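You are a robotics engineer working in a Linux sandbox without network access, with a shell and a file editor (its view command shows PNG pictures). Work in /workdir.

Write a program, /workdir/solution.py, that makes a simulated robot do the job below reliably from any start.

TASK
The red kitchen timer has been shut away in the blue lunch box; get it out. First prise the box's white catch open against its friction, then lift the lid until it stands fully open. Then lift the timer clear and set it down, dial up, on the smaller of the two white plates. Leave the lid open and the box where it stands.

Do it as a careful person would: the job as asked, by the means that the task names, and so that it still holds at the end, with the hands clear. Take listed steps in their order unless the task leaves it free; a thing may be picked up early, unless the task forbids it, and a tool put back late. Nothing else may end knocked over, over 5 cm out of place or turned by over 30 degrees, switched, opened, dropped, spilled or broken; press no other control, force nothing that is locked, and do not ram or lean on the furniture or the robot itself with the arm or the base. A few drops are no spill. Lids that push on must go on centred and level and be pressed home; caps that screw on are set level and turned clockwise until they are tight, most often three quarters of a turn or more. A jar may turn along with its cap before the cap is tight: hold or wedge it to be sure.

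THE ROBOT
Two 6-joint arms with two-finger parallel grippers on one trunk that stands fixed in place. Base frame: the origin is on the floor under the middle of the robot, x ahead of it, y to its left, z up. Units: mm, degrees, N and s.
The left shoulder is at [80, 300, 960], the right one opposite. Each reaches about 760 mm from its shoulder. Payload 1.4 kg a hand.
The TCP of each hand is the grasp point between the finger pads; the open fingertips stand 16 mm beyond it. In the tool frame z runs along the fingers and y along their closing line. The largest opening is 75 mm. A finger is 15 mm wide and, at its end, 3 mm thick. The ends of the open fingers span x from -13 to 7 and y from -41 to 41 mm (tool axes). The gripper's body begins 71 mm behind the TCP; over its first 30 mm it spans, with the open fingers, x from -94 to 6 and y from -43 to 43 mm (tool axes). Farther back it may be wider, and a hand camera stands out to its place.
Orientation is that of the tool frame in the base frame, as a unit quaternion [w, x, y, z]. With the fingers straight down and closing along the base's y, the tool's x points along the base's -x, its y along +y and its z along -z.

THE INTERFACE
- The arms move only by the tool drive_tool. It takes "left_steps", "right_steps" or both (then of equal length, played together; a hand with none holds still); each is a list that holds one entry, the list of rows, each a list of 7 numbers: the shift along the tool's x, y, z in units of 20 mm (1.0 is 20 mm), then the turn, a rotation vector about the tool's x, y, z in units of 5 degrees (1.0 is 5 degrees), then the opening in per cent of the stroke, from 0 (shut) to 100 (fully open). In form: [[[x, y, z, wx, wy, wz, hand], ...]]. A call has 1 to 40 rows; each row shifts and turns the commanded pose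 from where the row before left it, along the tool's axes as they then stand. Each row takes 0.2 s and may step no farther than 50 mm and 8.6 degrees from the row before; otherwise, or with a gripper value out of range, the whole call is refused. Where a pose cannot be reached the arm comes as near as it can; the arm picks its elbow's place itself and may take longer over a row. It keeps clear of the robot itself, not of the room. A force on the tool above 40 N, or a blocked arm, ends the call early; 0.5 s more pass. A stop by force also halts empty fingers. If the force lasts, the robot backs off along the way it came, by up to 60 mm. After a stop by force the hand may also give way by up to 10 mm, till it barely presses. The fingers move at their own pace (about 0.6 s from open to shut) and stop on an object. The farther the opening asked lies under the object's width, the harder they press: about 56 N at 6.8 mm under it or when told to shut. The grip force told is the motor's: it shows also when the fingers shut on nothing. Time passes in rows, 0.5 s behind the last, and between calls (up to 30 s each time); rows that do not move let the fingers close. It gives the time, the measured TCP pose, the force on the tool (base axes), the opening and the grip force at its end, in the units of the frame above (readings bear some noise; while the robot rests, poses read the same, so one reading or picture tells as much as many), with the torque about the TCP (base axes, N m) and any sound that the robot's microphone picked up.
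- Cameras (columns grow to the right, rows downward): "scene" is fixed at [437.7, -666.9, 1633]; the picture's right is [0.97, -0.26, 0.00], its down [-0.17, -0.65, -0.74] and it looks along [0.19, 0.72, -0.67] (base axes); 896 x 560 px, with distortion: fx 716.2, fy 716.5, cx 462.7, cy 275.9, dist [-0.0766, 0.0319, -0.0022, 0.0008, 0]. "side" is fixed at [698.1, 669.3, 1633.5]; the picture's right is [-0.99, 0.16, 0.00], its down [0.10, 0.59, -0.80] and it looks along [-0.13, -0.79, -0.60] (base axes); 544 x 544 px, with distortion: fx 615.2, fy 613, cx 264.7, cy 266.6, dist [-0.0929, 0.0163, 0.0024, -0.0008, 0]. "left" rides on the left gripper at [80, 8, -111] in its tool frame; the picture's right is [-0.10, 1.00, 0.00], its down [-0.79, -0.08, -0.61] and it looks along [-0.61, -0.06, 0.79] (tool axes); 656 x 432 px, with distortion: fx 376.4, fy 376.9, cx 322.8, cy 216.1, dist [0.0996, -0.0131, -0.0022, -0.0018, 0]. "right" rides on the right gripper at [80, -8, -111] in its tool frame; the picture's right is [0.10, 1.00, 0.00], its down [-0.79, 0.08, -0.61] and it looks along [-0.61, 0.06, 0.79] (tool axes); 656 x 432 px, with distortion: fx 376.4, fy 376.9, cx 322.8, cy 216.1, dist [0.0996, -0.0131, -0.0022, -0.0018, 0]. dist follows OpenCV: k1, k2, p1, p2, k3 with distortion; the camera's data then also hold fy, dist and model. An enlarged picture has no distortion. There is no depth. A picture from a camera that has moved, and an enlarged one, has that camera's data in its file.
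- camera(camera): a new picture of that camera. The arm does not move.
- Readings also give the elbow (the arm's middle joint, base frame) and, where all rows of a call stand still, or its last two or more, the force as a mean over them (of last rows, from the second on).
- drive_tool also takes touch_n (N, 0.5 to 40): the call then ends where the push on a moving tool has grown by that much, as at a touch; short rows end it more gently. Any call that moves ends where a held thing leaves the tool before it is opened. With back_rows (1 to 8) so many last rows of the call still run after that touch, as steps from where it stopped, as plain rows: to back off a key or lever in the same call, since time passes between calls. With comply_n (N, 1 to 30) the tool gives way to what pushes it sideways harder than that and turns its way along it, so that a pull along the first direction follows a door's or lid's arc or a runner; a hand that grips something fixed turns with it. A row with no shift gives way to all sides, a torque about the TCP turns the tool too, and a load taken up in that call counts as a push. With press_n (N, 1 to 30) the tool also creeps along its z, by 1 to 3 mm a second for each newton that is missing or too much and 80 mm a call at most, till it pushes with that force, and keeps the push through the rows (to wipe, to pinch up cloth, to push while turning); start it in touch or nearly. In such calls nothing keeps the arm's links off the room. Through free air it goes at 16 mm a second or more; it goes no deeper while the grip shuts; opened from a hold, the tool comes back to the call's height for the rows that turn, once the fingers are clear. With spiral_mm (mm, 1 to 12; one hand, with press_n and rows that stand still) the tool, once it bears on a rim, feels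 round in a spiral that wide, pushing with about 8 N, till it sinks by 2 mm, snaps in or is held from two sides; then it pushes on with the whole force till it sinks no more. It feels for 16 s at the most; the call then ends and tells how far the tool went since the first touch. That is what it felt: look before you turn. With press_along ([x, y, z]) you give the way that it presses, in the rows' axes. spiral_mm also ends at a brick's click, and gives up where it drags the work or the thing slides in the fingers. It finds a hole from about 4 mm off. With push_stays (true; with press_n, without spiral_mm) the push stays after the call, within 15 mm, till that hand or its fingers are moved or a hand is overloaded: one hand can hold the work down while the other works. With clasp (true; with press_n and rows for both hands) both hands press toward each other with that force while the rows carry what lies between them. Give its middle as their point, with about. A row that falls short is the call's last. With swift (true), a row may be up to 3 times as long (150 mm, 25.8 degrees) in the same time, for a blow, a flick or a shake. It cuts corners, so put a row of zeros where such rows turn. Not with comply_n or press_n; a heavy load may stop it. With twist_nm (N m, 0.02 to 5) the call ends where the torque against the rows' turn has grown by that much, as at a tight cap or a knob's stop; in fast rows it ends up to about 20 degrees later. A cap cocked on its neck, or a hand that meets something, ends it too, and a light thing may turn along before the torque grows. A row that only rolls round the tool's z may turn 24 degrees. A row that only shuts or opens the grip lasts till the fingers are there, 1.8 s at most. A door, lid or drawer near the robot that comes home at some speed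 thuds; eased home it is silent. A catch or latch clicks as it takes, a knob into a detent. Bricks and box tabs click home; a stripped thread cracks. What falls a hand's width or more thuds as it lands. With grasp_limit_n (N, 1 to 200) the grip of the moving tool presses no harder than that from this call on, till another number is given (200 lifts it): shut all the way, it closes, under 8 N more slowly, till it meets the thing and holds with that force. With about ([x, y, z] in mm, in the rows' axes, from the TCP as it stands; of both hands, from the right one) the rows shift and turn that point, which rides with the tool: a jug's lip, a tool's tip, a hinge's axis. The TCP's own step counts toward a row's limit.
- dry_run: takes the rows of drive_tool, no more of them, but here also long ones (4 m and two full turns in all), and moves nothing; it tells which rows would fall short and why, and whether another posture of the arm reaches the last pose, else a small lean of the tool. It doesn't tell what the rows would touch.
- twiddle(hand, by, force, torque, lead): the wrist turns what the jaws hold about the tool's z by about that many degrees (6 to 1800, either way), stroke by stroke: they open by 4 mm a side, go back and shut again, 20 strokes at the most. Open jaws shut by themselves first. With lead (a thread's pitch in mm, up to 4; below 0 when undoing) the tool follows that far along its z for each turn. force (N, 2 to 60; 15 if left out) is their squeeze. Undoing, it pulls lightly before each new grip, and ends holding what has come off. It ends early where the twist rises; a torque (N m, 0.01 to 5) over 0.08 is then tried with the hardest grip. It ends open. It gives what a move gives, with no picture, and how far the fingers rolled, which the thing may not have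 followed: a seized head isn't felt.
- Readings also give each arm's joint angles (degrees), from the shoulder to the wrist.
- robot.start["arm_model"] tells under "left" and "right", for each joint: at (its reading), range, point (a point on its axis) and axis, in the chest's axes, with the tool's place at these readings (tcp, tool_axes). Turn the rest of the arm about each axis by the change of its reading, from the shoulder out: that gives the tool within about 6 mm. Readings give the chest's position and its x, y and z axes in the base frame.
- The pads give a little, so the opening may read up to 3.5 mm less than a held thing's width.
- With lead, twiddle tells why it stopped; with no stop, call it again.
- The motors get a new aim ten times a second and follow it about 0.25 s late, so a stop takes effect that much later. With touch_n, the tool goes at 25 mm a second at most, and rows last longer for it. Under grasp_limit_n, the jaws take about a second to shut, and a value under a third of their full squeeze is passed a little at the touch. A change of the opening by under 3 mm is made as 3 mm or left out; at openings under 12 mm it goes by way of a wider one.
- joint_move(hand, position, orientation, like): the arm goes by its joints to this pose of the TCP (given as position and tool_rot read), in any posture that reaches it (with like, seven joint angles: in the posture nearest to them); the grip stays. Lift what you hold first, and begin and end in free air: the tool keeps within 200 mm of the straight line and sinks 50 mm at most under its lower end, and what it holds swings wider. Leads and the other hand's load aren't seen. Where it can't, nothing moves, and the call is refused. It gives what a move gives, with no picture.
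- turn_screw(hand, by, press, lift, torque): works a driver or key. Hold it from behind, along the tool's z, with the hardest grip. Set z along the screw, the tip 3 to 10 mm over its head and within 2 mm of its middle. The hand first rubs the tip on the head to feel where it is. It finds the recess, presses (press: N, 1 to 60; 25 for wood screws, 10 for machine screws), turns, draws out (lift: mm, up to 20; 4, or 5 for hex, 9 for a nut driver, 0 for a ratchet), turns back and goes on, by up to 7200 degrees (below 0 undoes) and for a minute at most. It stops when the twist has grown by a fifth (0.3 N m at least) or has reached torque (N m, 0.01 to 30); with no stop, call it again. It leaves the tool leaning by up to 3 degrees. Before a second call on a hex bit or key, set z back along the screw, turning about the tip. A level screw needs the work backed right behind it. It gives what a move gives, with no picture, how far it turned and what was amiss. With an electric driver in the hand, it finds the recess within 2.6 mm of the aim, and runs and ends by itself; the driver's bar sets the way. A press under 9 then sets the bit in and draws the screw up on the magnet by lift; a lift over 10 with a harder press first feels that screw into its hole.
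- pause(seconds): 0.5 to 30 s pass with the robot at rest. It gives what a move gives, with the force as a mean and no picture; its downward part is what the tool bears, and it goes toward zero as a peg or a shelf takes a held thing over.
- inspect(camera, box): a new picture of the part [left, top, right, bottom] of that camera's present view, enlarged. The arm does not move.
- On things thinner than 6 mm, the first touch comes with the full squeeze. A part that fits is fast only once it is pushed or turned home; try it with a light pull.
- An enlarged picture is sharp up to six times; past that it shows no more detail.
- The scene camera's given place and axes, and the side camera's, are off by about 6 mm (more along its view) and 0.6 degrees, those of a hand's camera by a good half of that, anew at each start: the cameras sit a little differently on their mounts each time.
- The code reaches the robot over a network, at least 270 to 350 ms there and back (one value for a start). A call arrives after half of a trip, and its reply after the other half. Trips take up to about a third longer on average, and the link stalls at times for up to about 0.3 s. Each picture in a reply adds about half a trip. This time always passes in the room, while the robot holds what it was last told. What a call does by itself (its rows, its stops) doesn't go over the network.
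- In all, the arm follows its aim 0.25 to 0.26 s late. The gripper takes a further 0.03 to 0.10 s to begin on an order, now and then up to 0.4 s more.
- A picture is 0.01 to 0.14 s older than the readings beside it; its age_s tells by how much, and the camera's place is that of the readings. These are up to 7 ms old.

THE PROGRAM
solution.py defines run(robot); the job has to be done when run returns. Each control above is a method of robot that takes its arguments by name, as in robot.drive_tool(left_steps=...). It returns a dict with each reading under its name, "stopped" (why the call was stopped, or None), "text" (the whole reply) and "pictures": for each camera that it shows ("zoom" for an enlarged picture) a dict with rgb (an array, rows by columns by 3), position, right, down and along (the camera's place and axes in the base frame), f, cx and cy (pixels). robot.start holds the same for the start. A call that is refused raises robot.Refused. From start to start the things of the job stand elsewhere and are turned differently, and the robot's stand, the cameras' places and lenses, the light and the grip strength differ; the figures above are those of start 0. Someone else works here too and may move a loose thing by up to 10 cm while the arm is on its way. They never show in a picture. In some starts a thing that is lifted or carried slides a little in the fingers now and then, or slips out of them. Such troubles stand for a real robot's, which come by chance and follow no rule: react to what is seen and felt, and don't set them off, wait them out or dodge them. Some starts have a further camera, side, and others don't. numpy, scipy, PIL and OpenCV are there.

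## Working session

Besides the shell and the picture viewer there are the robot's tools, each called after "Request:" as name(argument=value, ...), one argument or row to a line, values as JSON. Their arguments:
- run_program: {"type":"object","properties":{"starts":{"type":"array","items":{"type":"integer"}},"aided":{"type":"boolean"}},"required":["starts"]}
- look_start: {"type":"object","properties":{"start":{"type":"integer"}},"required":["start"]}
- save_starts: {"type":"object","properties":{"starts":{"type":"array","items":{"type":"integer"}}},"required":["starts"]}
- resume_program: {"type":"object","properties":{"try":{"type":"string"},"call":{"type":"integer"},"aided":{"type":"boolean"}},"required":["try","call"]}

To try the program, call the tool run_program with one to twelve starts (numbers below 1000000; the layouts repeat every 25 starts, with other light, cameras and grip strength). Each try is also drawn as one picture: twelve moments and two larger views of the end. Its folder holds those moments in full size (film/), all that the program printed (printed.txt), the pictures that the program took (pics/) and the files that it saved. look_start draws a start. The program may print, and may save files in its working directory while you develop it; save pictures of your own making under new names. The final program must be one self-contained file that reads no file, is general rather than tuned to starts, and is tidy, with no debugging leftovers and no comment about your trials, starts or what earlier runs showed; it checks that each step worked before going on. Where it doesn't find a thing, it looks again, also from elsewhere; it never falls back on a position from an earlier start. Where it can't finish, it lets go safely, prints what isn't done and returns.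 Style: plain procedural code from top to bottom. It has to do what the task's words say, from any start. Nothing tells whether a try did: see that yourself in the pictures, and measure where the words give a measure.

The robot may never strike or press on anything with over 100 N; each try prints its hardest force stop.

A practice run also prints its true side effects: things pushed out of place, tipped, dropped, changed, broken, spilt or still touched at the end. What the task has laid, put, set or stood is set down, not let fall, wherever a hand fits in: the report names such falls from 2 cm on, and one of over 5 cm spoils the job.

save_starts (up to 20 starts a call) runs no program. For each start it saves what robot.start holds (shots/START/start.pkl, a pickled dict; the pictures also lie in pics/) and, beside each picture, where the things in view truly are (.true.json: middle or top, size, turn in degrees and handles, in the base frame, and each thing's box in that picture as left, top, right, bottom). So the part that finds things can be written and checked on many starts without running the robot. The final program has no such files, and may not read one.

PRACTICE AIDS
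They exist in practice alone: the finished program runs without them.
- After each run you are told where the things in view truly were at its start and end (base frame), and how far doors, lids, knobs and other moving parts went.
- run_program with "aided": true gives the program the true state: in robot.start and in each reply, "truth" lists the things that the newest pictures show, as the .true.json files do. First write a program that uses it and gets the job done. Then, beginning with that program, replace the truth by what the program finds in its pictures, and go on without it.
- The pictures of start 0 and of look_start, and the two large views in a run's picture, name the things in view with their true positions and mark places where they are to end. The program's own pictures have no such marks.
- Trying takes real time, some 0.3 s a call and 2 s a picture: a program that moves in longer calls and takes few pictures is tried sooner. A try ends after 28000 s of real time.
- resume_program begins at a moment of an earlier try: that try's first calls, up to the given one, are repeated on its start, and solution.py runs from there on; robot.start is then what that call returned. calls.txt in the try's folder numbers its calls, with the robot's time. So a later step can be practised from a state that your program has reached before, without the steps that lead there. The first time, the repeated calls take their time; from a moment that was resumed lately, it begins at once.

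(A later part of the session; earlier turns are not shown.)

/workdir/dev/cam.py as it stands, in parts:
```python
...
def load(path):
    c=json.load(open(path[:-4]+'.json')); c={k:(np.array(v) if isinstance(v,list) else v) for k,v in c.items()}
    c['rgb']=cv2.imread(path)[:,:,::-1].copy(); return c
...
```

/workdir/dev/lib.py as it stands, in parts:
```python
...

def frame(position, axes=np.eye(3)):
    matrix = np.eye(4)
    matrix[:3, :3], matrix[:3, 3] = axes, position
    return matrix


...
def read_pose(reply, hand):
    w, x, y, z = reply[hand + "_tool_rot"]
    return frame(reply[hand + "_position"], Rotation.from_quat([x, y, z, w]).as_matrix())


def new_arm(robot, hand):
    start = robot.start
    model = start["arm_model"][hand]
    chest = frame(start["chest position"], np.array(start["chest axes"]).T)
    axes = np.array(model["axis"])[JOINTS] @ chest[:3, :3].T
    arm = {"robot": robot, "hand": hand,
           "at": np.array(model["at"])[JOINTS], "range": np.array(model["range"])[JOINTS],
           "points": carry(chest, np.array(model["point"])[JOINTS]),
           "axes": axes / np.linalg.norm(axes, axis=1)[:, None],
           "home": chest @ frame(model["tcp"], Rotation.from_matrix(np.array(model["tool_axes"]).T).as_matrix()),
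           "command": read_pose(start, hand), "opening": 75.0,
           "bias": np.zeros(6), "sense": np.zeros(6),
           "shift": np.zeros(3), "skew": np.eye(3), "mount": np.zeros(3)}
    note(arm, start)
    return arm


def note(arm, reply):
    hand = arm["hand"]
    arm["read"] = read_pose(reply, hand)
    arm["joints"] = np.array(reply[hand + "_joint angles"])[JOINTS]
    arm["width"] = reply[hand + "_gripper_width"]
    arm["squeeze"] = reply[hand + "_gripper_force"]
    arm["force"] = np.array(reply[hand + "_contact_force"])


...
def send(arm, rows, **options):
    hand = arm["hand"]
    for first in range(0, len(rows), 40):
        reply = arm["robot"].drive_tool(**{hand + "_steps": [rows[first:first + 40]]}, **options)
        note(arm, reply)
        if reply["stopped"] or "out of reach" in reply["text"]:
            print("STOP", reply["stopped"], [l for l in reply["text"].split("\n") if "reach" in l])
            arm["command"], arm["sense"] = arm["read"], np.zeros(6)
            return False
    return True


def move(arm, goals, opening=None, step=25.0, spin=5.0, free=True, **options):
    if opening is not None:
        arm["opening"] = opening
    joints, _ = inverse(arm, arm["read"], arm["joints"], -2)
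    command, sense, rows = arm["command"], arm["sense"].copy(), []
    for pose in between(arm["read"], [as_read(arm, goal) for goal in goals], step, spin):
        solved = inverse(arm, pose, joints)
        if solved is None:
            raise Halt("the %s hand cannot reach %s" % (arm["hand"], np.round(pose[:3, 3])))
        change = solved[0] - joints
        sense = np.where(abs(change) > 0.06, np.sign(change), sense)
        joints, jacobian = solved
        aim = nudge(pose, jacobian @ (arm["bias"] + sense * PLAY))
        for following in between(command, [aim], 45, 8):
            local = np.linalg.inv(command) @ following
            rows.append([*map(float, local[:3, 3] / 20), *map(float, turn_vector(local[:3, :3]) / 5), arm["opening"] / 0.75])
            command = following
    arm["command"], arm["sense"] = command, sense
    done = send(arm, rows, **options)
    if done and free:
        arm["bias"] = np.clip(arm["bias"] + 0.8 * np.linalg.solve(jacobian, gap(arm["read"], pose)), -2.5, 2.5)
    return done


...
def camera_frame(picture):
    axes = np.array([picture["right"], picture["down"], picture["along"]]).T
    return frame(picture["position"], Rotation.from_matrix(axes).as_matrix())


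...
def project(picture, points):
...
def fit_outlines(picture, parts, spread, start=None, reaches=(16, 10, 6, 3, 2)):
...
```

View /tmp/a.png

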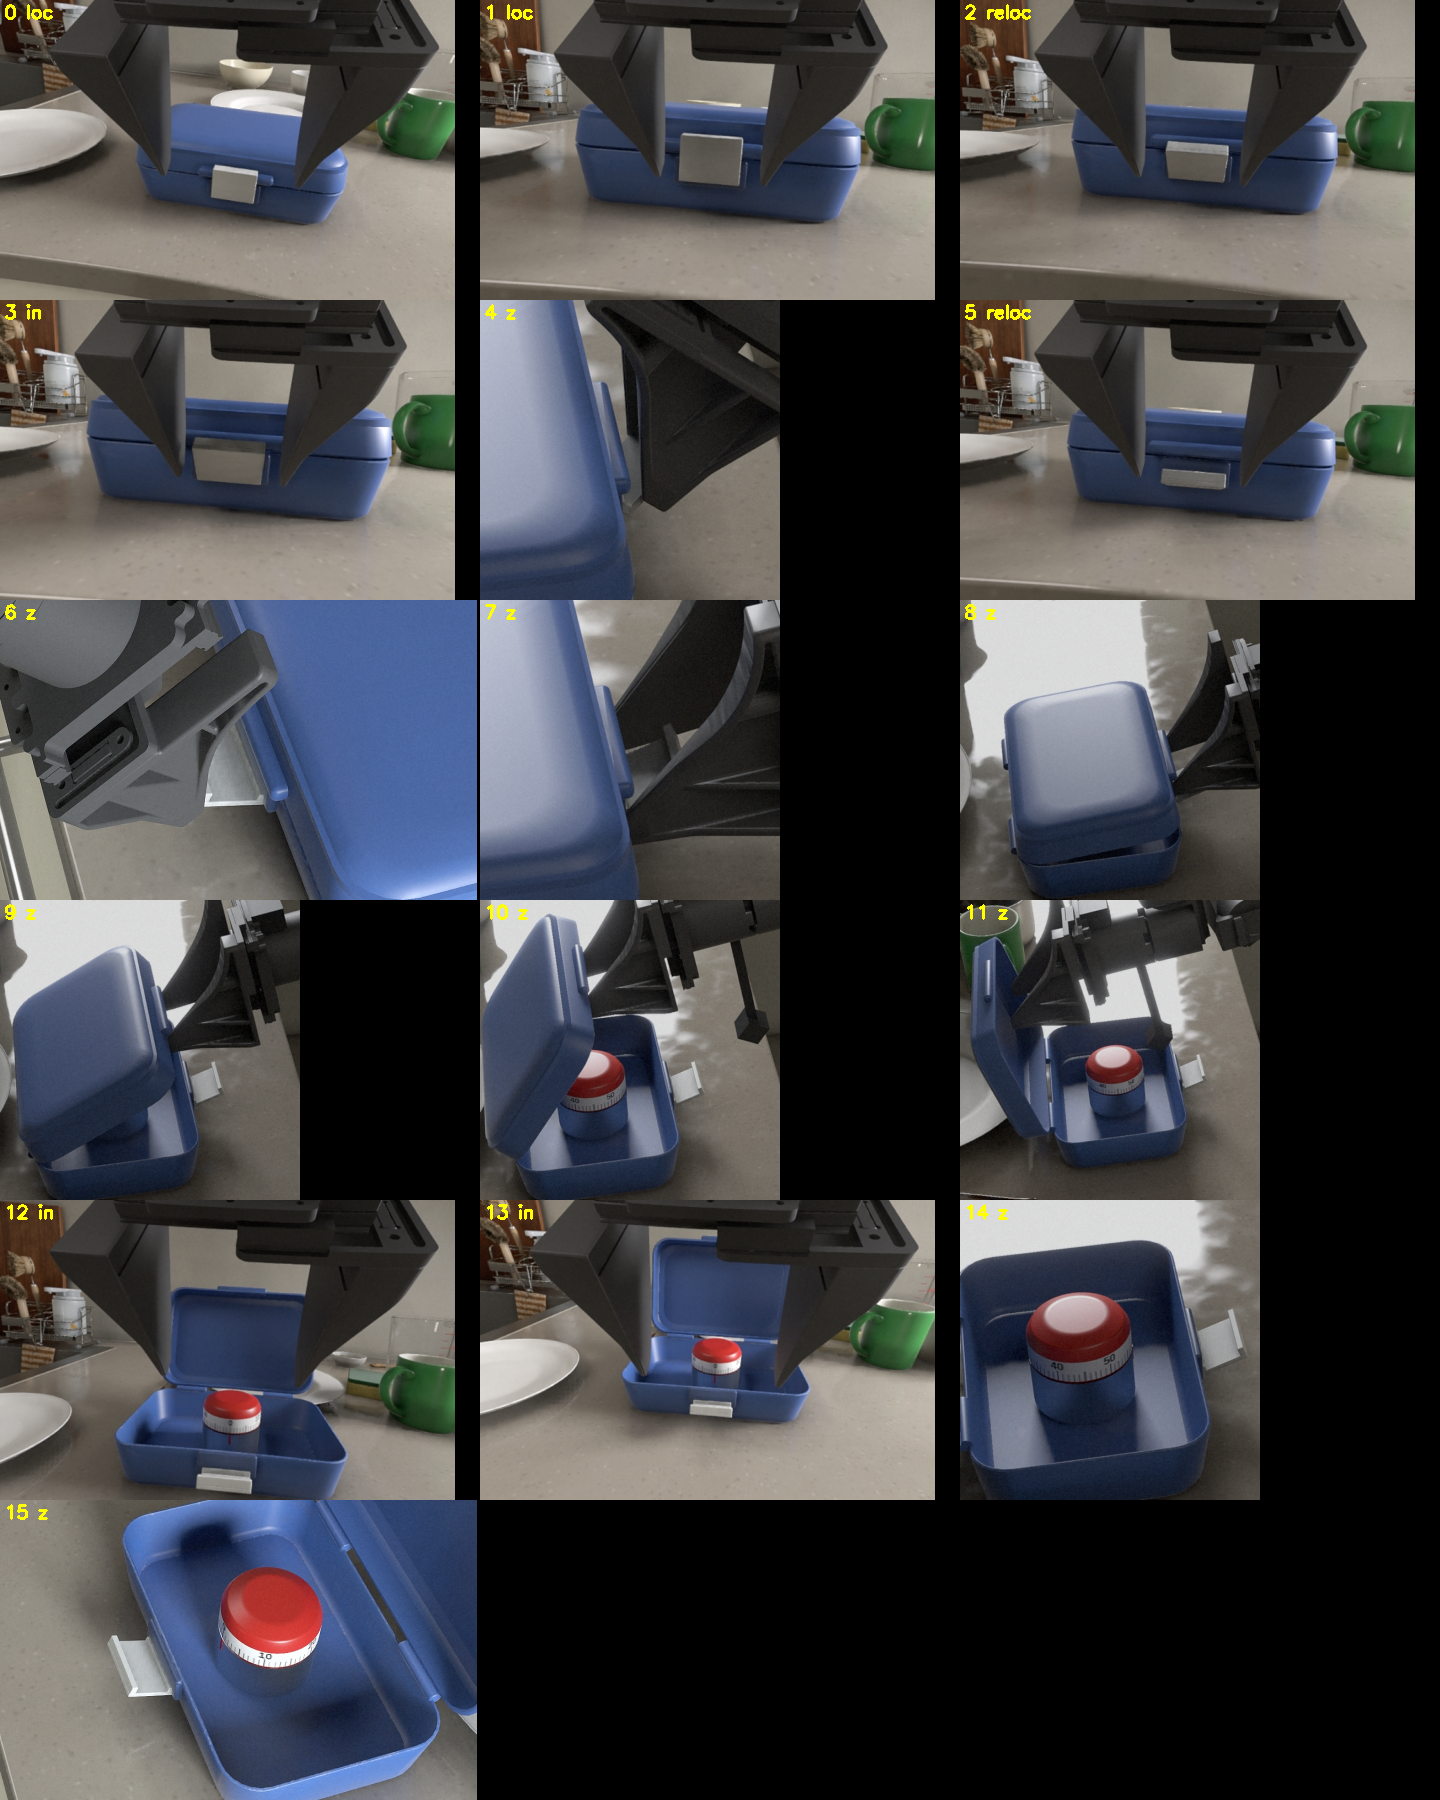

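```bash
cd /workdir/dev && cat > tips.py <<'EOF'
from lib import *
import pickle
np.set_printoptions(precision=1,suppress=True,linewidth=170)
def finger(side,s=(2.6,7.5,16.0,6.0)):
    return np.array([[6,37.5,16],[6,37.5+s[0],16],[-s[3],37.5,16],[-s[2],37.5,0],[6,37.5+s[1],0]])*[1,side,1]
def calib(pic,s=(2.6,7.5,16.0,6.0)):
    light=np.log(cv2.GaussianBlur(pic['rgb'].astype(np.float32).mean(axis=2),(0,0),0.7)+8)
    shifts=np.mgrid[-26:27,-26:27].reshape(2,-1).T
    tips,seen=[],[]
    for side in (-1,1):
        corners=project(pic,finger(side,s)[[4,1,0,2,3]]); total=np.zeros(len(shifts))
        for a,b in zip(corners,corners[1:]):
            n=np.array([b[1]-a[1],a[0]-b[0]])/np.linalg.norm(b-a); n*=np.sign(n@(a-corners.mean(0)))
            for t in np.linspace(0.1,0.9,5):
                o,i=[map_coordinates(light,(a+(b-a)*t+k*n+shifts).T[::-1],order=1) for k in (2,-2)]
                total+=np.clip(o-i,-0.35,0.35)
        tips.append(finger(side,s)[0]); seen.append(corners[2]+shifts[total.argmax()])
    rough=least_squares(lambda v:(project(pic,np.array(tips)-v)-seen).ravel(),np.zeros(3)).x
    grey=cv2.GaussianBlur(pic['rgb'].astype(np.float32).mean(axis=2),(0,0),0.7)
    dark=-grey/(cv2.GaussianBlur(grey,(0,0),15)+8)
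    v,q=fit_outlines(pic,[(lambda v,side=side:finger(side,s)-v,dark,1.5) for side in (-1,1)],[8,8,8],rough,(3,2,2))
    return rough,v,q
if __name__=='__main__':
  ims=[]; V=[]
  for h in ('right','left'):
    for i in range(20):
        s=pickle.load(open(f'../shots/{i}/start.pkl','rb')); pic=dict(s['pictures'][h])
        pic['pose']=np.linalg.inv(read_pose(s,h))@camera_frame(pic)
        r,v,q=calib(pic); V.append(np.r_[r,v,np.array(q)*100])
        row=[]
        for sy in (-1,1):
            uv=project(pic,finger(sy)-v); u=uv[0]
            M=np.array([[4,0,75-4*u[0]],[0,4,25-4*u[1]]])
            im=cv2.warpAffine(pic['rgb'][:,:,::-1],M,(150,190),flags=cv2.INTER_CUBIC)
            im=(255*(im/255.)**0.6).astype(np.uint8)
            cv2.polylines(im,[(((uv[[4,1,0,2,3]]-u)*4+[75,25])*16).astype(np.int32)],False,(0,0,255),1,cv2.LINE_AA,4); row.append(im)
        ims.append(np.hstack(row))
  V=np.array(V); print(V.mean(0),V.std(0),V[:,6:].min(),abs(V[:,:3]-V[:,3:6]).max(0)); print(V[0])
  cv2.imwrite('/tmp/a.png',np.vstack([np.hstack(ims[k:k+4]) for k in (0,6,24)]))
EOF
python3 tips.py; python3 - <<'EOF'
import pickle,cv2,numpy as np
L=pickle.load(open('/workdir/runs/007_start0/log.pkl','rb'))
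a=L[12][1]['rgb'][::-1,::-1,::-1][255:385,270:400]; a=cv2.resize(a,(570,570),interpolation=cv2.INTER_CUBIC)
b=cv2.imread('/tmp/a.png'); cv2.imwrite('/tmp/a.png',np.hstack([b,a]))
EOF
```

```text
[ 1.3  0.4 -0.2  0.7  0.3  0.3 55.  57.1] [2.8 2.6 3.6 2.6 2.6 3.6 4.3 3.2] 45.94594594594595 [1.1 0.5 1.3]
[ 5.3 -0.3 -4.7  4.6 -0.2 -4.2 56.1 56.6]
```

View /tmp/a.png

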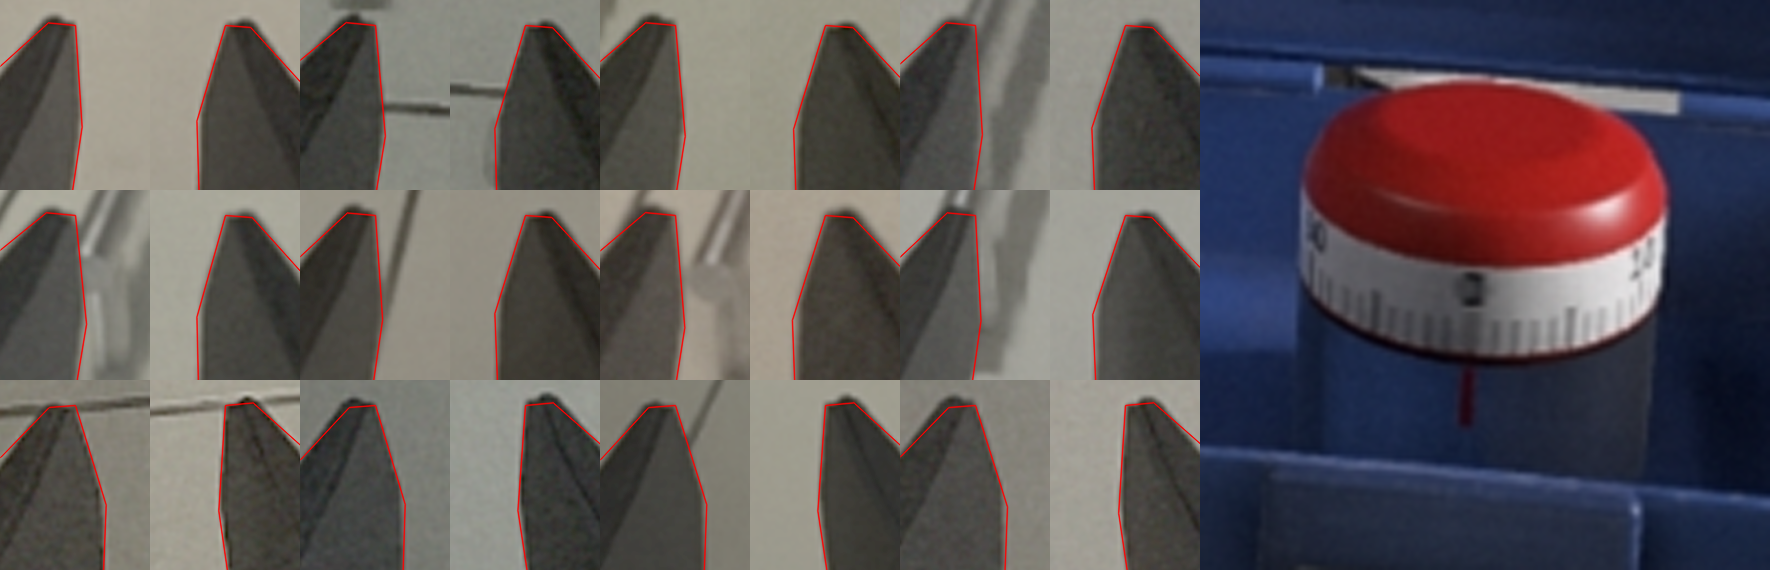

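```bash
cd /workdir/dev && cat > main.py <<'EOF'
"""Open the lunch box (catch, then lid) and stand the kitchen timer on the small plate.

Poses are 4 x 4 matrices, lengths are in mm and angles in degrees. Things are found by fitting
their outlines to the pictures. The same fits tell how far a hand truly is from its reading.
"""
import cv2
import numpy as np
from scipy.ndimage import gaussian_filter1d, map_coordinates
from scipy.optimize import least_squares
from scipy.spatial.transform import Rotation


class Halt(Exception):
    """The job cannot go on; the text says why."""


# ---------------------------------------------------------------- geometry

def turn(vector):
    return Rotation.from_rotvec(vector, degrees=True).as_matrix()


def turn_vector(axes):
    return Rotation.from_matrix(axes).as_rotvec(degrees=True)


def frame(position, axes=np.eye(3)):
    pose = np.eye(4)
    pose[:3, :3], pose[:3, 3] = axes, position
    return pose


def tool(position, pitch, yaw=0.0):
    """Tool pose with a level closing line; pitch 0 points down, 90 points ahead."""
    return frame(position, turn([0, 0, yaw]) @ turn([0, 180 - pitch, 0]))


def carry(pose, points):
    return np.asarray(points, float) @ pose[:3, :3].T + pose[:3, 3]


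def nudge(pose, change):
    return frame(pose[:3, 3] + change[:3], turn(change[3:]) @ pose[:3, :3])


def gap(pose, goal):
    return np.r_[goal[:3, 3] - pose[:3, 3], turn_vector(goal[:3, :3] @ pose[:3, :3].T)]


def swing(pivot, vector):
    axes = turn(vector)
    return frame(pivot - axes @ pivot, axes)


def heading(pose):
    return np.degrees(np.arctan2(-pose[0, 1], pose[1, 1]))


def circle(radius, z):
    angles = np.radians(np.arange(0, 360, 6))
    return np.c_[radius * np.cos(angles), radius * np.sin(angles), np.full(len(angles), z)]


def box_ring(inset, z):
    angles = (np.repeat(np.arange(4), 8) + np.tile(np.linspace(0, 1, 8), 4)) * np.pi / 2
    corners = np.repeat([[1, 1], [-1, 1], [-1, -1], [1, -1]], 8, axis=0) * BOX_CORNER
    return np.c_[corners + (BOX_ROUND - inset) * np.c_[np.cos(angles), np.sin(angles)], np.full(32, z)]


# ---------------------------------------------------------------- shapes

WORKTOP = 900.0

# Box frame: origin under its middle, x from the catch to the hinge, z up.
BOX_CORNER, BOX_ROUND = np.array([40.0, 76.0]), 29.0
BOX_FLOOR, BOX_RIM = 4.0, 43.0
TUB = np.vstack([box_ring(10.4, 0), box_ring(7, 4), box_ring(0, BOX_RIM)])
LID = np.vstack([box_ring(0, 44), box_ring(3, 66.5), box_ring(5.7, 70), box_ring(8, 72.3)])
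SHUT_BOX = np.vstack([TUB, LID])
HINGE, LID_OPEN = np.array([71.0, 0, 44]), 105.0
LID_TAB, LID_RIM = np.array([-75.5, 0, 48]), np.array([-69.0, 0, 44])
CATCH = np.array([[x, y, z] for x, z in ((-79.5, 29), (-79.5, 59), (-71, 59), (-71, 56), (-76.5, 29)) for y in (-20, 20)])
CATCH_PIVOT, CATCH_OPEN, CATCH_WIDTH = np.array([-72.0, 0, 30]), 70.0, 40.0

# Timer and plate: origin under the middle.
TIMER_RADIUS, TIMER_GRIP = 31.0, 37.0
TIMER_CAP = np.vstack([circle(31, 50.5), circle(30.3, 54), circle(27.5, 58.5), circle(22, 62)])
PLATE_RADIUS, PLATE_FLOOR, PLATE_RIM = 99.3, 9.0, 19.0
PLATE = circle(PLATE_RADIUS, PLATE_RIM)

# Tool frame: outline of one open fingertip, and the finger's slanting edge.
FINGERTIP = np.array([[6, 44, 0], [6, 40.1, 16], [6, 37.5, 16], [-6, 37.5, 16], [-16, 37.5, 0]])
FINGER_CORNER, FINGER_SLANT = np.array([-6.0, 0, 16]), np.array([-0.55, 0, -0.835])


# ---------------------------------------------------------------- arms
# An arm is a dict. "shift" and "skew" lead from its reading to its true pose, "mount" is the
# error of its camera's place, and "bias" and "sense" tell how its joints trail their command.

JOINTS = [0, 1, 3, 4, 5, 6]
JOINT_PLAY = np.array([0.15, 0.55, 0.45, 0.45, 0.2, 0.2])
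PLANNING_MARGIN = np.array([4, 4, 14, 4, 4, 4.0])
FULL_OPENING = 75.0


def read_pose(reply, hand):
    w, x, y, z = reply[hand + "_tool_rot"]
    return frame(reply[hand + "_position"], Rotation.from_quat([x, y, z, w]).as_matrix())


def note(arm, reply):
    hand = arm["hand"]
    arm["read"] = read_pose(reply, hand)
    arm["joints"] = np.array(reply[hand + "_joint angles"])[JOINTS]
    arm["width"] = reply[hand + "_gripper_width"]


def new_arm(robot, hand):
    start = robot.start
    model = start["arm_model"][hand]
    chest = frame(start["chest position"], np.array(start["chest axes"]).T)
    axes = np.array(model["axis"])[JOINTS] @ chest[:3, :3].T
    arm = {"robot": robot, "hand": hand, "at": np.array(model["at"])[JOINTS], "range": np.array(model["range"])[JOINTS],
           "points": carry(chest, np.array(model["point"])[JOINTS]), "axes": axes / np.linalg.norm(axes, axis=1)[:, None],
           "home": chest @ frame(model["tcp"], Rotation.from_matrix(np.array(model["tool_axes"]).T).as_matrix()),
           "command": read_pose(start, hand), "opening": FULL_OPENING, "bias": np.zeros(6), "sense": np.zeros(6),
           "shift": np.zeros(3), "skew": np.eye(3), "mount": np.zeros(3)}
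    note(arm, start)
    return arm


def true_pose(arm):
    return frame(arm["read"][:3, 3] + arm["shift"], arm["read"][:3, :3] @ arm["skew"])


def as_read(arm, pose):
    return frame(pose[:3, 3] - arm["shift"], pose[:3, :3] @ arm["skew"].T)


def correct(arm, seen, known):
    """A thing known to stand at one pose was seen at another: put that down to the arm's reading."""
    pose = known @ np.linalg.inv(seen) @ true_pose(arm)
    arm["shift"] = pose[:3, 3] - arm["read"][:3, 3]
    arm["skew"] = arm["read"][:3, :3].T @ pose[:3, :3]


def forward(arm, joints):
    """Tool pose and Jacobian at these joint angles."""
    link, points, axes = np.eye(4), [], []
    for point, axis, angle in zip(arm["points"], arm["axes"], joints - arm["at"]):
        points.append(carry(link, point))
        axes.append(link[:3, :3] @ axis)
        link = link @ swing(point, axis * angle)
    pose = link @ arm["home"]
    return pose, np.c_[np.radians(np.cross(axes, pose[:3, 3] - np.array(points))), axes].T


def inverse(arm, goal, joints, margin):
    """Joint angles and Jacobian for a pose, or None where it is out of reach."""
    weight = np.array([1, 1, 1, 4, 4, 4.0])
    for _ in range(25):
        pose, jacobian = forward(arm, joints)
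        miss = gap(pose, goal) * weight
        if np.linalg.norm(miss) < 0.05:
            return joints, jacobian
        slope = jacobian * weight[:, None]
        change = np.linalg.solve(slope.T @ slope + 0.005 * np.eye(6), slope.T @ miss)
        change *= min(1, 20 / abs(change).max())
        joints = np.clip(joints + change, arm["range"][:, 0] + margin, arm["range"][:, 1] - margin)
    return None


def reaches(arm, pose):
    return inverse(arm, as_read(arm, pose), arm["at"], PLANNING_MARGIN) is not None


def bearing(arm, position):
    offset = position - arm["points"][0]
    return np.degrees(np.arctan2(offset[1], offset[0]))


def leaning(arm, position, pitch, yaw):
    """Tool pose at a position, pitched up as much further as the arm needs to reach it."""
    for extra in range(0, 40, 2):
        if reaches(arm, tool(position, pitch + extra, yaw)):
            return tool(position, pitch + extra, yaw)
    raise Halt("the %s hand cannot reach %s" % (arm["hand"], np.round(position)))


def between(pose, goals, step, spin):
    for goal in goals:
        change = gap(pose, goal)
        count = int(np.ceil(max(np.linalg.norm(change[:3]) / step, np.linalg.norm(change[3:]) / spin, 1e-6)))
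        for index in range(1, count + 1):
            yield nudge(pose, change * index / count)
        pose = goal


def send(arm, rows, **options):
    """Play rows. False where the arm was stopped or fell short."""
    for first in range(0, len(rows), 40):
        reply = arm["robot"].drive_tool(**{arm["hand"] + "_steps": [rows[first:first + 40]]}, **options)
        note(arm, reply)
        if reply["stopped"] or "out of reach" in reply["text"]:
            arm["command"], arm["sense"] = arm["read"], np.zeros(6)
            return False
    return True


def move(arm, goals, opening=None, step=25.0, free=True):
    """Pass through true poses, leading each joint by its friction. Moves in free air also learn that lead."""
    arm["opening"] = arm["opening"] if opening is None else opening
    joints, command, sense, rows = arm["joints"], arm["command"], arm["sense"], []
    for pose in between(arm["read"], [as_read(arm, goal) for goal in goals], step, min(5.0, step / 1.5)):
        solved = inverse(arm, pose, joints, 0.0)
        if solved is None:
            raise Halt("the %s hand cannot reach %s" % (arm["hand"], np.round(pose[:3, 3])))
        sense = np.where(abs(solved[0] - joints) > 0.08, np.sign(solved[0] - joints), sense)
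        joints, jacobian = solved
        for following in between(command, [nudge(pose, jacobian @ (arm["bias"] + sense * JOINT_PLAY))], 45, 8):
            local = np.linalg.inv(command) @ following
            rows.append(np.r_[local[:3, 3] / 20, turn_vector(local[:3, :3]) / 5, 100 * arm["opening"] / FULL_OPENING].tolist())
            command = following
    arm["command"], arm["sense"] = command, sense
    done = send(arm, rows)
    if done and free:
        miss = np.linalg.solve(jacobian, gap(arm["read"], pose))
        arm["bias"] = np.clip(arm["bias"] + 0.8 * np.clip(miss, -1, 1), -2.5, 2.5)
    return done


def settle(arm, goals, within=1.5, **options):
    """Move through free air and repeat the last pose until the hand rests on it."""
    done = move(arm, goals, **options)
    for _ in range(5):
        miss = gap(true_pose(arm), goals[-1])
        if not done or max(np.linalg.norm(miss[:3]), np.linalg.norm(miss[3:])) < within:
            break
        done = move(arm, goals[-1:])
    return done


def grip(arm, opening, **options):
    arm["opening"] = opening
    send(arm, [[0, 0, 0, 0, 0, 0, 100 * opening / FULL_OPENING]] * 3, **options)


def rest_pose(arm):
    """Above worktop height and back from it, out of the way of the cameras and the other arm."""
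    return tool(arm["home"][:3, 3] + [0, 0, 110], 15)


def withdraw(arm):
    """Rise clear of everything on the worktop and go to rest."""
    here, rest = true_pose(arm), rest_pose(arm)
    if np.linalg.norm(here[:3, 3] - rest[:3, 3]) < 130:
        move(arm, [rest])
        return
    back = here[:3, 3] - 40 * here[:3, 2]
    back[2] = max(back[2], WORKTOP + 125)
    pitch = np.degrees(np.arccos(-here[2, 2]))
    move(arm, [leaning(arm, back, pitch, heading(here)), leaning(arm, (back + rest[:3, 3]) / 2 + [0, 0, 15], 30, heading(here) / 2), rest])


# ---------------------------------------------------------------- pictures

def camera_pose(picture):
    axes = np.array([picture["right"], picture["down"], picture["along"]]).T
    return frame(picture["position"], Rotation.from_matrix(axes).as_matrix())


def look(arm):
    picture = dict(arm["robot"].camera(camera=arm["hand"])["pictures"][arm["hand"]])
    picture["mounted"] = frame(arm["mount"]) @ np.linalg.inv(arm["read"]) @ camera_pose(picture)
    picture["pose"] = true_pose(arm) @ picture["mounted"]
    return picture


def room_pictures(robot):
    """New pictures of the fixed cameras, each taken only when it is asked for."""
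    for name in ("scene", "side"):
        if name in robot.start["pictures"]:
            picture = dict(robot.camera(camera=name)["pictures"][name])
            picture["pose"] = camera_pose(picture)
            yield picture


def in_camera(picture, points):
    return (np.reshape(points, (-1, 3)) - picture["pose"][:3, 3]) @ picture["pose"][:3, :3]


def lens(picture):
    matrix = np.array([[picture["f"], 0, picture["cx"]], [0, picture.get("fy", picture["f"]), picture["cy"]], [0, 0, 1.0]])
    return matrix, np.array(picture.get("dist", np.zeros(5)), float)


def project(picture, points):
    seen = in_camera(picture, points)
    x, y = np.clip(seen[:, :2] / np.maximum(seen[:, 2:], 10), -1.4, 1.4).T
    matrix, (k1, k2, p1, p2, k3) = lens(picture)
    r2 = x * x + y * y
    radial = 1 + r2 * (k1 + r2 * (k2 + r2 * k3))
    return np.c_[x * radial + 2 * p1 * x * y + p2 * (r2 + 2 * x * x),
                 y * radial + p1 * (r2 + 2 * y * y) + 2 * p2 * x * y, np.ones(len(x))] @ matrix[:2].T


def rays(picture, pixels):
    """Directions through pixels, scaled to a depth of one."""
    flat = cv2.undistortPoints(np.array(pixels, float).reshape(-1, 1, 2), *lens(picture)).reshape(-1, 2)
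    return np.c_[flat, np.ones(len(flat))] @ picture["pose"][:3, :3].T


def at_height(picture, pixels, z):
    eye, directions = picture["pose"][:3, 3], rays(picture, pixels)
    return eye + directions * (z - eye[2]) / np.minimum(directions[:, 2:], -1e-6)


def sample(image, pixels):
    return map_coordinates(image, [pixels[..., 1], pixels[..., 0]], order=1, cval=np.nan)


def smooth(picture):
    return cv2.GaussianBlur(picture["rgb"].astype(np.float32), (0, 0), 0.7)


def blueness(picture):
    red, _, blue = cv2.split(smooth(picture))
    return (blue - red) / (blue + red + 20)


def redness(picture):
    red, green, _ = cv2.split(smooth(picture))
    return np.maximum(0, (red - green) / (red + green + 20))


def lightness(picture):
    return np.log(smooth(picture).mean(axis=2) + 8)


def blobs(mask):
    """Pixel lists of a mask's patches, the largest first."""
    mask = cv2.morphologyEx(mask.astype(np.uint8), cv2.MORPH_OPEN, np.ones((3, 3), np.uint8))
    _, labels, stats, _ = cv2.connectedComponentsWithStats(mask)
    order = 1 + np.argsort(-stats[1:, cv2.CC_STAT_AREA])[:6]
    return [np.argwhere(labels == label)[:, ::-1].astype(float) for label in order]


# ---------------------------------------------------------------- outline fitting
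# A part is (shape, score, spacing): shape(values) gives the corner points of a convex body, score is
# an image that is higher on the body than round it, and spacing is the step along its outline in pixels.

def outline(picture, points, spacing):
    """Marks along a convex body's outline: their weights on its points, their pixels and outward normals."""
    seen = in_camera(picture, points)
    flat = picture["f"] * np.clip(seen[:, :2] / np.maximum(seen[:, 2:], 10), -3, 3)
    first = cv2.convexHull(flat.astype(np.float32), returnPoints=False).ravel()
    second = np.roll(first, -1)
    lengths = np.linalg.norm(flat[second] - flat[first], axis=1)
    ends = np.r_[0, np.cumsum(lengths)]
    marks = np.arange(spacing / 2, ends[-1], spacing)
    side = np.searchsorted(ends, marks) - 1
    share = (marks - ends[side]) / lengths[side]
    blend = np.zeros((len(marks), len(points)))
    blend[np.arange(len(marks)), first[side]] = 1 - share
    blend[np.arange(len(marks)), second[side]] = share
    pixels = project(picture, blend @ points)
    along = project(picture, blend @ points + 0.01 * (points[second[side]] - points[first[side]])) - pixels
    return blend, pixels, np.c_[along[:, 1], -along[:, 0]] / (np.linalg.norm(along, axis=1)[:, None] + 1e-12)


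def find_edges(picture, points, score, spacing, reach):
    """The steepest fall of the score across each mark of an outline, and how many marks lie in the picture."""
    blend, pixels, normals = outline(picture, points, spacing)
    offsets = np.arange(-reach - 3, reach + 3.01, 0.5)
    values = sample(score, pixels[:, None] + normals[:, None] * offsets[:, None])
    fall = -6 * gaussian_filter1d(values, 2, axis=1, order=1)[:, 6:-6]
    inside = np.isfinite(fall).all(axis=1)
    fall = np.nan_to_num(fall)
    peak = fall[:, 1:-1].argmax(axis=1) + 1
    before, top, after = (fall[np.arange(len(peak)), peak + k] for k in (-1, 0, 1))
    found = inside & (top > 0.06) & (top >= before) & (top >= after)
    offset = offsets[6:-6][peak] + 0.25 * (before - after) / np.minimum(before - 2 * top + after, -1e-9)
    return blend[found], (pixels + normals * offset[:, None])[found], normals[found], max(inside.sum(), len(inside) / 2, 1)


def fit_outlines(picture, parts, spread, start, reaches=(14, 9, 5, 3, 2)):
    """Values that lay the parts on their edges, and the share of each outline that matches."""
    spread, values = np.array(spread, float), np.array(start, float)

    def misses(trial):
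        return [((project(picture, blend @ part[0](trial)) - pixels) * normals).sum(axis=1)
                for part, (blend, pixels, normals, _) in zip(parts, edges)]

    for reach in reaches:
        edges = [find_edges(picture, shape(values), score, spacing, reach) for shape, score, spacing in parts]
        values = least_squares(lambda trial: np.concatenate(misses(trial) + [(trial - start) / spread]),
                               values, loss="cauchy", f_scale=reach / 3, x_scale=spread, max_nfev=15).x
    return values, [(abs(miss) < 1.3).sum() / edge[3] for miss, edge in zip(misses(values), edges)]


def best_slide(picture, parts, values, radius, probe):
    """The slide across the picture, in pixels, that puts the parts' outlines on the most contrast."""
    stride = max(1, probe // 2)
    slides = np.mgrid[-radius:radius + 1:stride, -radius:radius + 1:stride].reshape(2, -1).T
    total = np.zeros(len(slides))
    for shape, score, spacing in parts:
        _, pixels, normals = outline(picture, shape(values), 2 * spacing)
        inner, outer = (sample(score, slides[:, None] + pixels + depth * normals) for depth in (-probe, probe))
        total += np.nansum(np.clip(inner - outer, -0.3, 0.3), axis=1)
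    return slides[total.argmax()]


def fit_pose(picture, parts, spread, middle, radius, **options):
    """Slide the parts to where they show in a hand's picture, then fit; the first three values are their shift."""
    start = np.zeros(len(spread))
    pixel = project(picture, middle) + best_slide(picture, parts, start, radius, 5)
    start[:3] = picture["pose"][:3, 3] + rays(picture, pixel)[0] * in_camera(picture, middle)[0, 2] - middle
    return fit_outlines(picture, parts, spread, start, **options)


def calibrate(arm):
    """Find the error of the hand camera's place from where it shows the open fingertips."""
    picture = look(arm)
    picture["pose"] = frame(-arm["mount"]) @ picture["mounted"]
    fingers, darkness = [FINGERTIP * [1, side, 1] for side in (-1, 1)], -lightness(picture)
    parts = [(lambda values, finger=finger: finger - values, darkness, 1.5) for finger in fingers]
    tips = np.array([finger[2] for finger in fingers])
    seen = project(picture, tips) + [best_slide(picture, [part], np.zeros(3), 28, 2) for part in parts]
    rough = least_squares(lambda values: (project(picture, tips - values) - seen).ravel(), np.zeros(3)).x
    values, shares = fit_outlines(picture, parts, [8, 8, 8], rough, (3, 2, 2))
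    found = min(shares) > 0.42 and np.linalg.norm(values) < 18
    if found:
        arm["mount"] = values
    return found


# ---------------------------------------------------------------- finding things with the fixed cameras

def in_workspace(point):
    return 350 < point[0] < 950 and abs(point[1]) < 600


def box_in_room(picture):
    """Pose of the shut box with its catch side toward the robot, or None."""
    blue = blueness(picture)
    for pixels in blobs(blue > 0.2):
        points = at_height(picture, pixels, WORKTOP + 45)
        middle = (np.percentile(points, 2, axis=0) + np.percentile(points, 98, axis=0)) / 2
        if not in_workspace(middle) or len(pixels) * (in_camera(picture, middle)[0, 2] / picture["f"]) ** 2 < 8000:
            continue

        def placed(values):
            return frame(np.r_[middle[:2], WORKTOP] + values[:3], turn([0, 0, values[3]]))

        parts = [(lambda values: carry(placed(values), SHUT_BOX), blue, 3)]
        fits = [fit_outlines(picture, parts, [25, 25, 2, 25], [0, 0, 0, yaw], (22, 14, 8, 4, 3, 2)) for yaw in (0, -30, 30)]
        values, (share,) = max(fits, key=lambda fit: fit[1][0])
        if share > 0.35 and abs(values[3]) < 60:
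            return placed(values)
    return None


def plate_in_room(picture):
    """Foot of the small plate: the circle of its size that is lighter than its surroundings all round."""
    light, cell = lightness(picture), 4.0
    xs, ys = np.arange(220, 1080, cell), np.arange(-730, 730, cell)
    grid = np.stack(np.meshgrid(xs, ys, [WORKTOP + PLATE_RIM], indexing="ij"), axis=-1)
    plan = sample(light, project(picture, grid)).reshape(len(xs), len(ys))
    border = 30

    def slid(point):
        i, j = np.round(point[:2] / cell).astype(int) + border
        return plan[i:i + len(xs) - 2 * border, j:j + len(ys) - 2 * border]

    contrasts = np.nan_to_num([slid(inner) - slid(outer) for inner, outer in zip(circle(PLATE_RADIUS - 8, 0), circle(PLATE_RADIUS + 8, 0))])
    merit = np.clip(contrasts, -0.4, 0.4).mean(axis=0)
    i, j = np.unravel_index(merit.argmax(), merit.shape)
    foot = np.array([xs[i + border], ys[j + border], WORKTOP])
    parts = [(lambda values: (PLATE * [values[2], values[2], 1]) + foot + [values[0], values[1], 0], light, 3)]
    values, (share,) = fit_outlines(picture, parts, [10, 10, 0.03], [0, 0, 1], (6, 3, 2))
    if merit.max() < 0.22 or share < 0.55 or abs(values[2] - 1) > 0.06:
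        return None
    return foot + [values[0], values[1], 0]


def timer_in_room(picture):
    """Rough foot of the timer from its red cap, or None."""
    for pixels in blobs(redness(picture) > 0.42):
        middle = at_height(picture, (pixels.min(axis=0) + pixels.max(axis=0)) / 2, WORKTOP + 60)[0]
        area = len(pixels) * (in_camera(picture, middle)[0, 2] / picture["f"]) ** 2
        if in_workspace(middle) and 400 < area < 4500:
            return np.r_[middle[:2], WORKTOP + BOX_FLOOR]
    return None


def survey(arms, finder, name):
    """Ask the fixed cameras; where they do not show the thing, take the arms out of the way and ask again."""
    for attempt in range(3):
        for picture in room_pictures(arms[0]["robot"]):
            found = finder(picture)
            if found is not None:
                return found
        for arm in arms:
            withdraw(arm)
            if attempt:
                move(arm, [frame([-30, 0.4 * arm["home"][1, 3], 0]) @ rest_pose(arm)])
    raise Halt("the %s was not found" % name)


# ---------------------------------------------------------------- finding things with a hand camera

def catch_swing(angle):
    return swing(CATCH_PIVOT, [0, -angle, 0])


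def lid_swing(angle):
    return swing(HINGE, [0, angle, 0])


def displaced(pose, middle, values):
    return frame(values[:3]) @ swing(middle, values[3:6]) @ pose


def see_shut_box(picture, box, angle):
    """Pose of the shut box and the angle of its catch as the picture shows them, or None."""
    blue, middle = blueness(picture), carry(box, CATCH_PIVOT)
    parts = [(lambda values: carry(displaced(box, middle, values), SHUT_BOX), blue, 5),
             (lambda values: carry(displaced(box, middle, values) @ catch_swing(angle + values[6]), CATCH), -blue, 2)]
    values, shares = fit_pose(picture, parts, [12, 12, 12, 4, 4, 4, 15], middle, 70, reaches=(24, 16, 10, 6, 3, 2))
    if shares[0] < 0.4 or shares[1] < 0.6:
        return None
    return displaced(box, middle, values), angle + values[6]


def see_open_box(picture, box):
    """Pose of the open box and the angle of its lid as the picture shows them, or None."""
    blue, middle = blueness(picture), carry(box, [0, 0, BOX_RIM])
    parts = [(lambda values: carry(displaced(box, middle, values), TUB), blue, 4),
             (lambda values: carry(displaced(box, middle, values) @ lid_swing(LID_OPEN + values[6]), LID), blue, 4),
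             (lambda values: carry(displaced(box, middle, values) @ catch_swing(CATCH_OPEN), CATCH), -blue, 3)]
    values, shares = fit_pose(picture, parts, [12, 12, 12, 3, 3, 3, 5], middle, 50)
    if shares[0] < 0.3 or shares[1] < 0.2:
        return None
    return displaced(box, middle, values), LID_OPEN + values[6]


def see_timer(picture, pose):
    """Foot of the timer, which is expected about at this pose, from its red cap; or None."""
    red, cap = redness(picture), carry(pose, TIMER_CAP)
    middle = cap.mean(axis=0)
    depth = in_camera(picture, middle)[0, 2]
    for pixels in blobs(red > 0.42):
        seen = picture["pose"][:3, 3] + rays(picture, pixels.mean(axis=0))[0] * depth
        if np.linalg.norm(seen - middle) > 110 or len(pixels) * (depth / picture["f"]) ** 2 < 150:
            continue
        parts = [(lambda values: cap + values, red, 2)]
        values, (share,) = fit_outlines(picture, parts, [20, 20, 20], seen - middle, (20, 14, 8, 4, 3, 2))
        if share > 0.5:
            return pose[:3, 3] + values
    return None


def see_plate(picture, plate):
    """Pose of the small plate as the picture shows it, or None."""
    pose, middle = frame(plate), plate + [0, 0, PLATE_RIM]
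    parts = [(lambda values: carry(displaced(pose, middle, values), PLATE), lightness(picture), 3)]
    values, (share,) = fit_pose(picture, parts, [12, 12, 12, 3, 3, 0.01], middle, 60)
    return displaced(pose, middle, values) if share > 0.45 else None


def worktop_edge(picture, box):
    """The x of the worktop's front edge: the first long line in front of the box. The box's front, if none shows."""
    front = carry(box, TUB)[:, 0].min()
    xs, ys = front - np.arange(15, 220), box[1, 3] + np.arange(-220, 221, 10)
    grid = np.stack(np.meshgrid(xs, ys, [WORKTOP], indexing="ij"), axis=-1)
    plan = sample(lightness(picture), project(picture, grid)).reshape(len(xs), len(ys))
    steps = abs(np.ma.median(np.ma.masked_invalid(plan[8:] - plan[:-8]), axis=1).filled(0))
    lines = np.flatnonzero(steps > 0.12)
    return xs[lines[0] + 6] if len(lines) else front
EOF
cat > t.py <<'EOF'
from main import *
import main, pickle, json, time
np.set_printoptions(precision=1,suppress=True,linewidth=170)
fo=main.fit_outlines; last=[]
def spy(*a,**k):
    r=fo(*a,**k); last.append(r); return r
main.fit_outlines=spy
for i in range(20):
    s=pickle.load(open(f'../shots/{i}/start.pkl','rb'))
    T={t['name']:t for n in ('scene','side') for t in json.load(open(f'../shots/{i}/pics/000_{n}.true.json'))['things']}
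    out=[i]
    for n in ('scene','side'):
        p=dict(s['pictures'][n]); p['pose']=camera_pose(p); t=time.time()
        last.clear(); b=box_in_room(p); sb=max([l[1][0] for l in last]+[0]); last.clear(); pl=plate_in_room(p); sp=last[0]
        out+=['|',None if b is None else np.r_[b[:3,3]-(T['lunch box']['centre'][:2]+[900]),heading(b)],'%.2f'%sb,None if pl is None else pl[:2]-T['crumby side plate']['centre'][:2],'%.2f %.3f'%(sp[1][0],sp[0][2]),timer_in_room(p)]
    print(*out)
print(time.time()-t)
EOF
python3 t.py
```

```text
0 | [-3.8 -1.4  9.5  0.2] 0.87 [-0.8  8.6] 1.00 1.017 None | [-5.8 -8.8 -4.8  0. ] 0.78 [-5.1 -4.4] 1.00 1.014 None
1 | [-9.9 -8.8  1.4  0.5] 0.74 [-11.3  -9.8] 1.00 1.000 None | [-2.5  4.7  5.7  0.1] 0.84 [-3.2 -0.4] 1.00 1.006 None
2 | [-17.6   1.9  -0.4   0.7] 0.84 [-20.3  -0.5] 1.00 0.998 None | [-0.2  9.8 15.7 -0.1] 0.86 [-0.4 -1.2] 1.00 1.017 None
3 | None 0.00 [-5.8 -1.6] 1.00 1.008 None | [-2.2 -2.9  1.3 -0.1] 0.80 [-0.8 -2.6] 1.00 0.999 None
4 | [-3.3 -6.  14.4 -0.6] 0.78 [8.5 1.9] 1.00 1.024 None | [-1.6  0.9  4.   0.2] 0.95 [ 0.5 -2.3] 1.00 1.006 None
5 | [-1.8  5.6  7.1  0. ] 0.83 [-2.  10.8] 0.99 1.008 None | [-14.6   8.1   8.2   0.5] 0.85 [-9.3 15.4] 1.00 1.017 None
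6 | [-1.8 -7.   8.   1.4] 0.72 [ 1.5 -5.7] 1.00 1.004 None | [ 9.4  4.7 -3.4  0.2] 0.77 [9.1 4.6] 0.98 1.000 None
7 | [ 8.8 -6.8  5.9  0.1] 0.80 [15.9 -0.5] 1.00 1.018 None | [ 2.7  3.7  0.9 -0.4] 0.86 [3.7 1.1] 1.00 1.010 None
8 | [ 6.3 -8.2 10.3 -0.3] 0.84 [16.9 -1.3] 0.99 1.015 None | [2.9 4.3 9.9 0.1] 0.83 [ 2.6 -2.5] 1.00 1.009 None
9 | [-8.7 10.3 12.6  0.2] 0.82 [-6.9 21.2] 1.00 1.020 None | [ 4.8 13.  12.5  0.4] 0.88 [4.2 2. ] 1.00 1.012 None
10 | [-1.8 -9.3  7.3  0.4] 0.86 [-3.5 -7.1] 1.00 1.004 None | [ 7.4  0.9 16.1  0. ] 0.88 [ 1.6 -6.7] 1.00 1.019 None
11 | [ 4.2 -2.9 -0.7  0.5] 0.87 [ 2.8 -3.5] 0.96 1.006 None | [-1.8  5.4  2.   0.4] 0.79 [-0.8  9.2] 1.00 1.019 None
12 | [12.6  0.2  3.7  0.5] 0.61 [17.5  0.8] 1.00 1.009 None | [ 7.1 -2.   4.6  0.7] 0.93 [ 6.8 -6.8] 0.69 1.008 None
13 | [ 5.  -0.8  2.1 -0.7] 0.66 [ 6.5 -1.9] 0.96 1.007 None | [-11.1   8.9   1.9  -0.3] 0.86 [-10.7   5.1] 1.00 1.006 None
14 | [ 0.9 -1.5 17.3 -0.1] 0.88 [ 5.6 15.7] 0.87 1.029 None | [ 4.3 -1.4 10.9 -0. ] 0.85 [ 1.6 -9.4] 1.00 1.011 None
15 | [ 2.2  5.  20.9 -0.1] 0.93 [18.2 16.8] 1.00 1.031 None | [-3.   5.3 10.   0. ] 0.92 [ 0.8 -2.1] 0.97 1.008 None
16 | [-16.9   5.9   8.5  -0.9] 0.86 [-15.5  -0.9] 1.00 1.008 None | [-3.9  9.2  8.6  0.6] 0.92 [ 1.8 12.7] 1.00 1.011 None
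17 | [-5.6 -2.3 14.1  2.4] 0.66 [-8.3 13.7] 0.99 1.022 None | [-13.3   0.8   1.7   0.3] 0.72 [-11.1   0.9] 1.00 1.004 None
18 | [-5.8  0.2 18.   0.5] 0.78 [ 1.3 18.4] 1.00 1.033 None | [-4.   2.5  8.   0.3] 0.94 [-1.  -2.1] 0.99 1.011 None
19 | [1.9 8.7 1.3 0.7] 0.88 [0.7 9.6] 1.00 1.011 None | [-3.7  1.5  9.3 -0.3] 0.87 [ 1.8 -3.8] 0.78 1.013 None
0.19240427017211914
```

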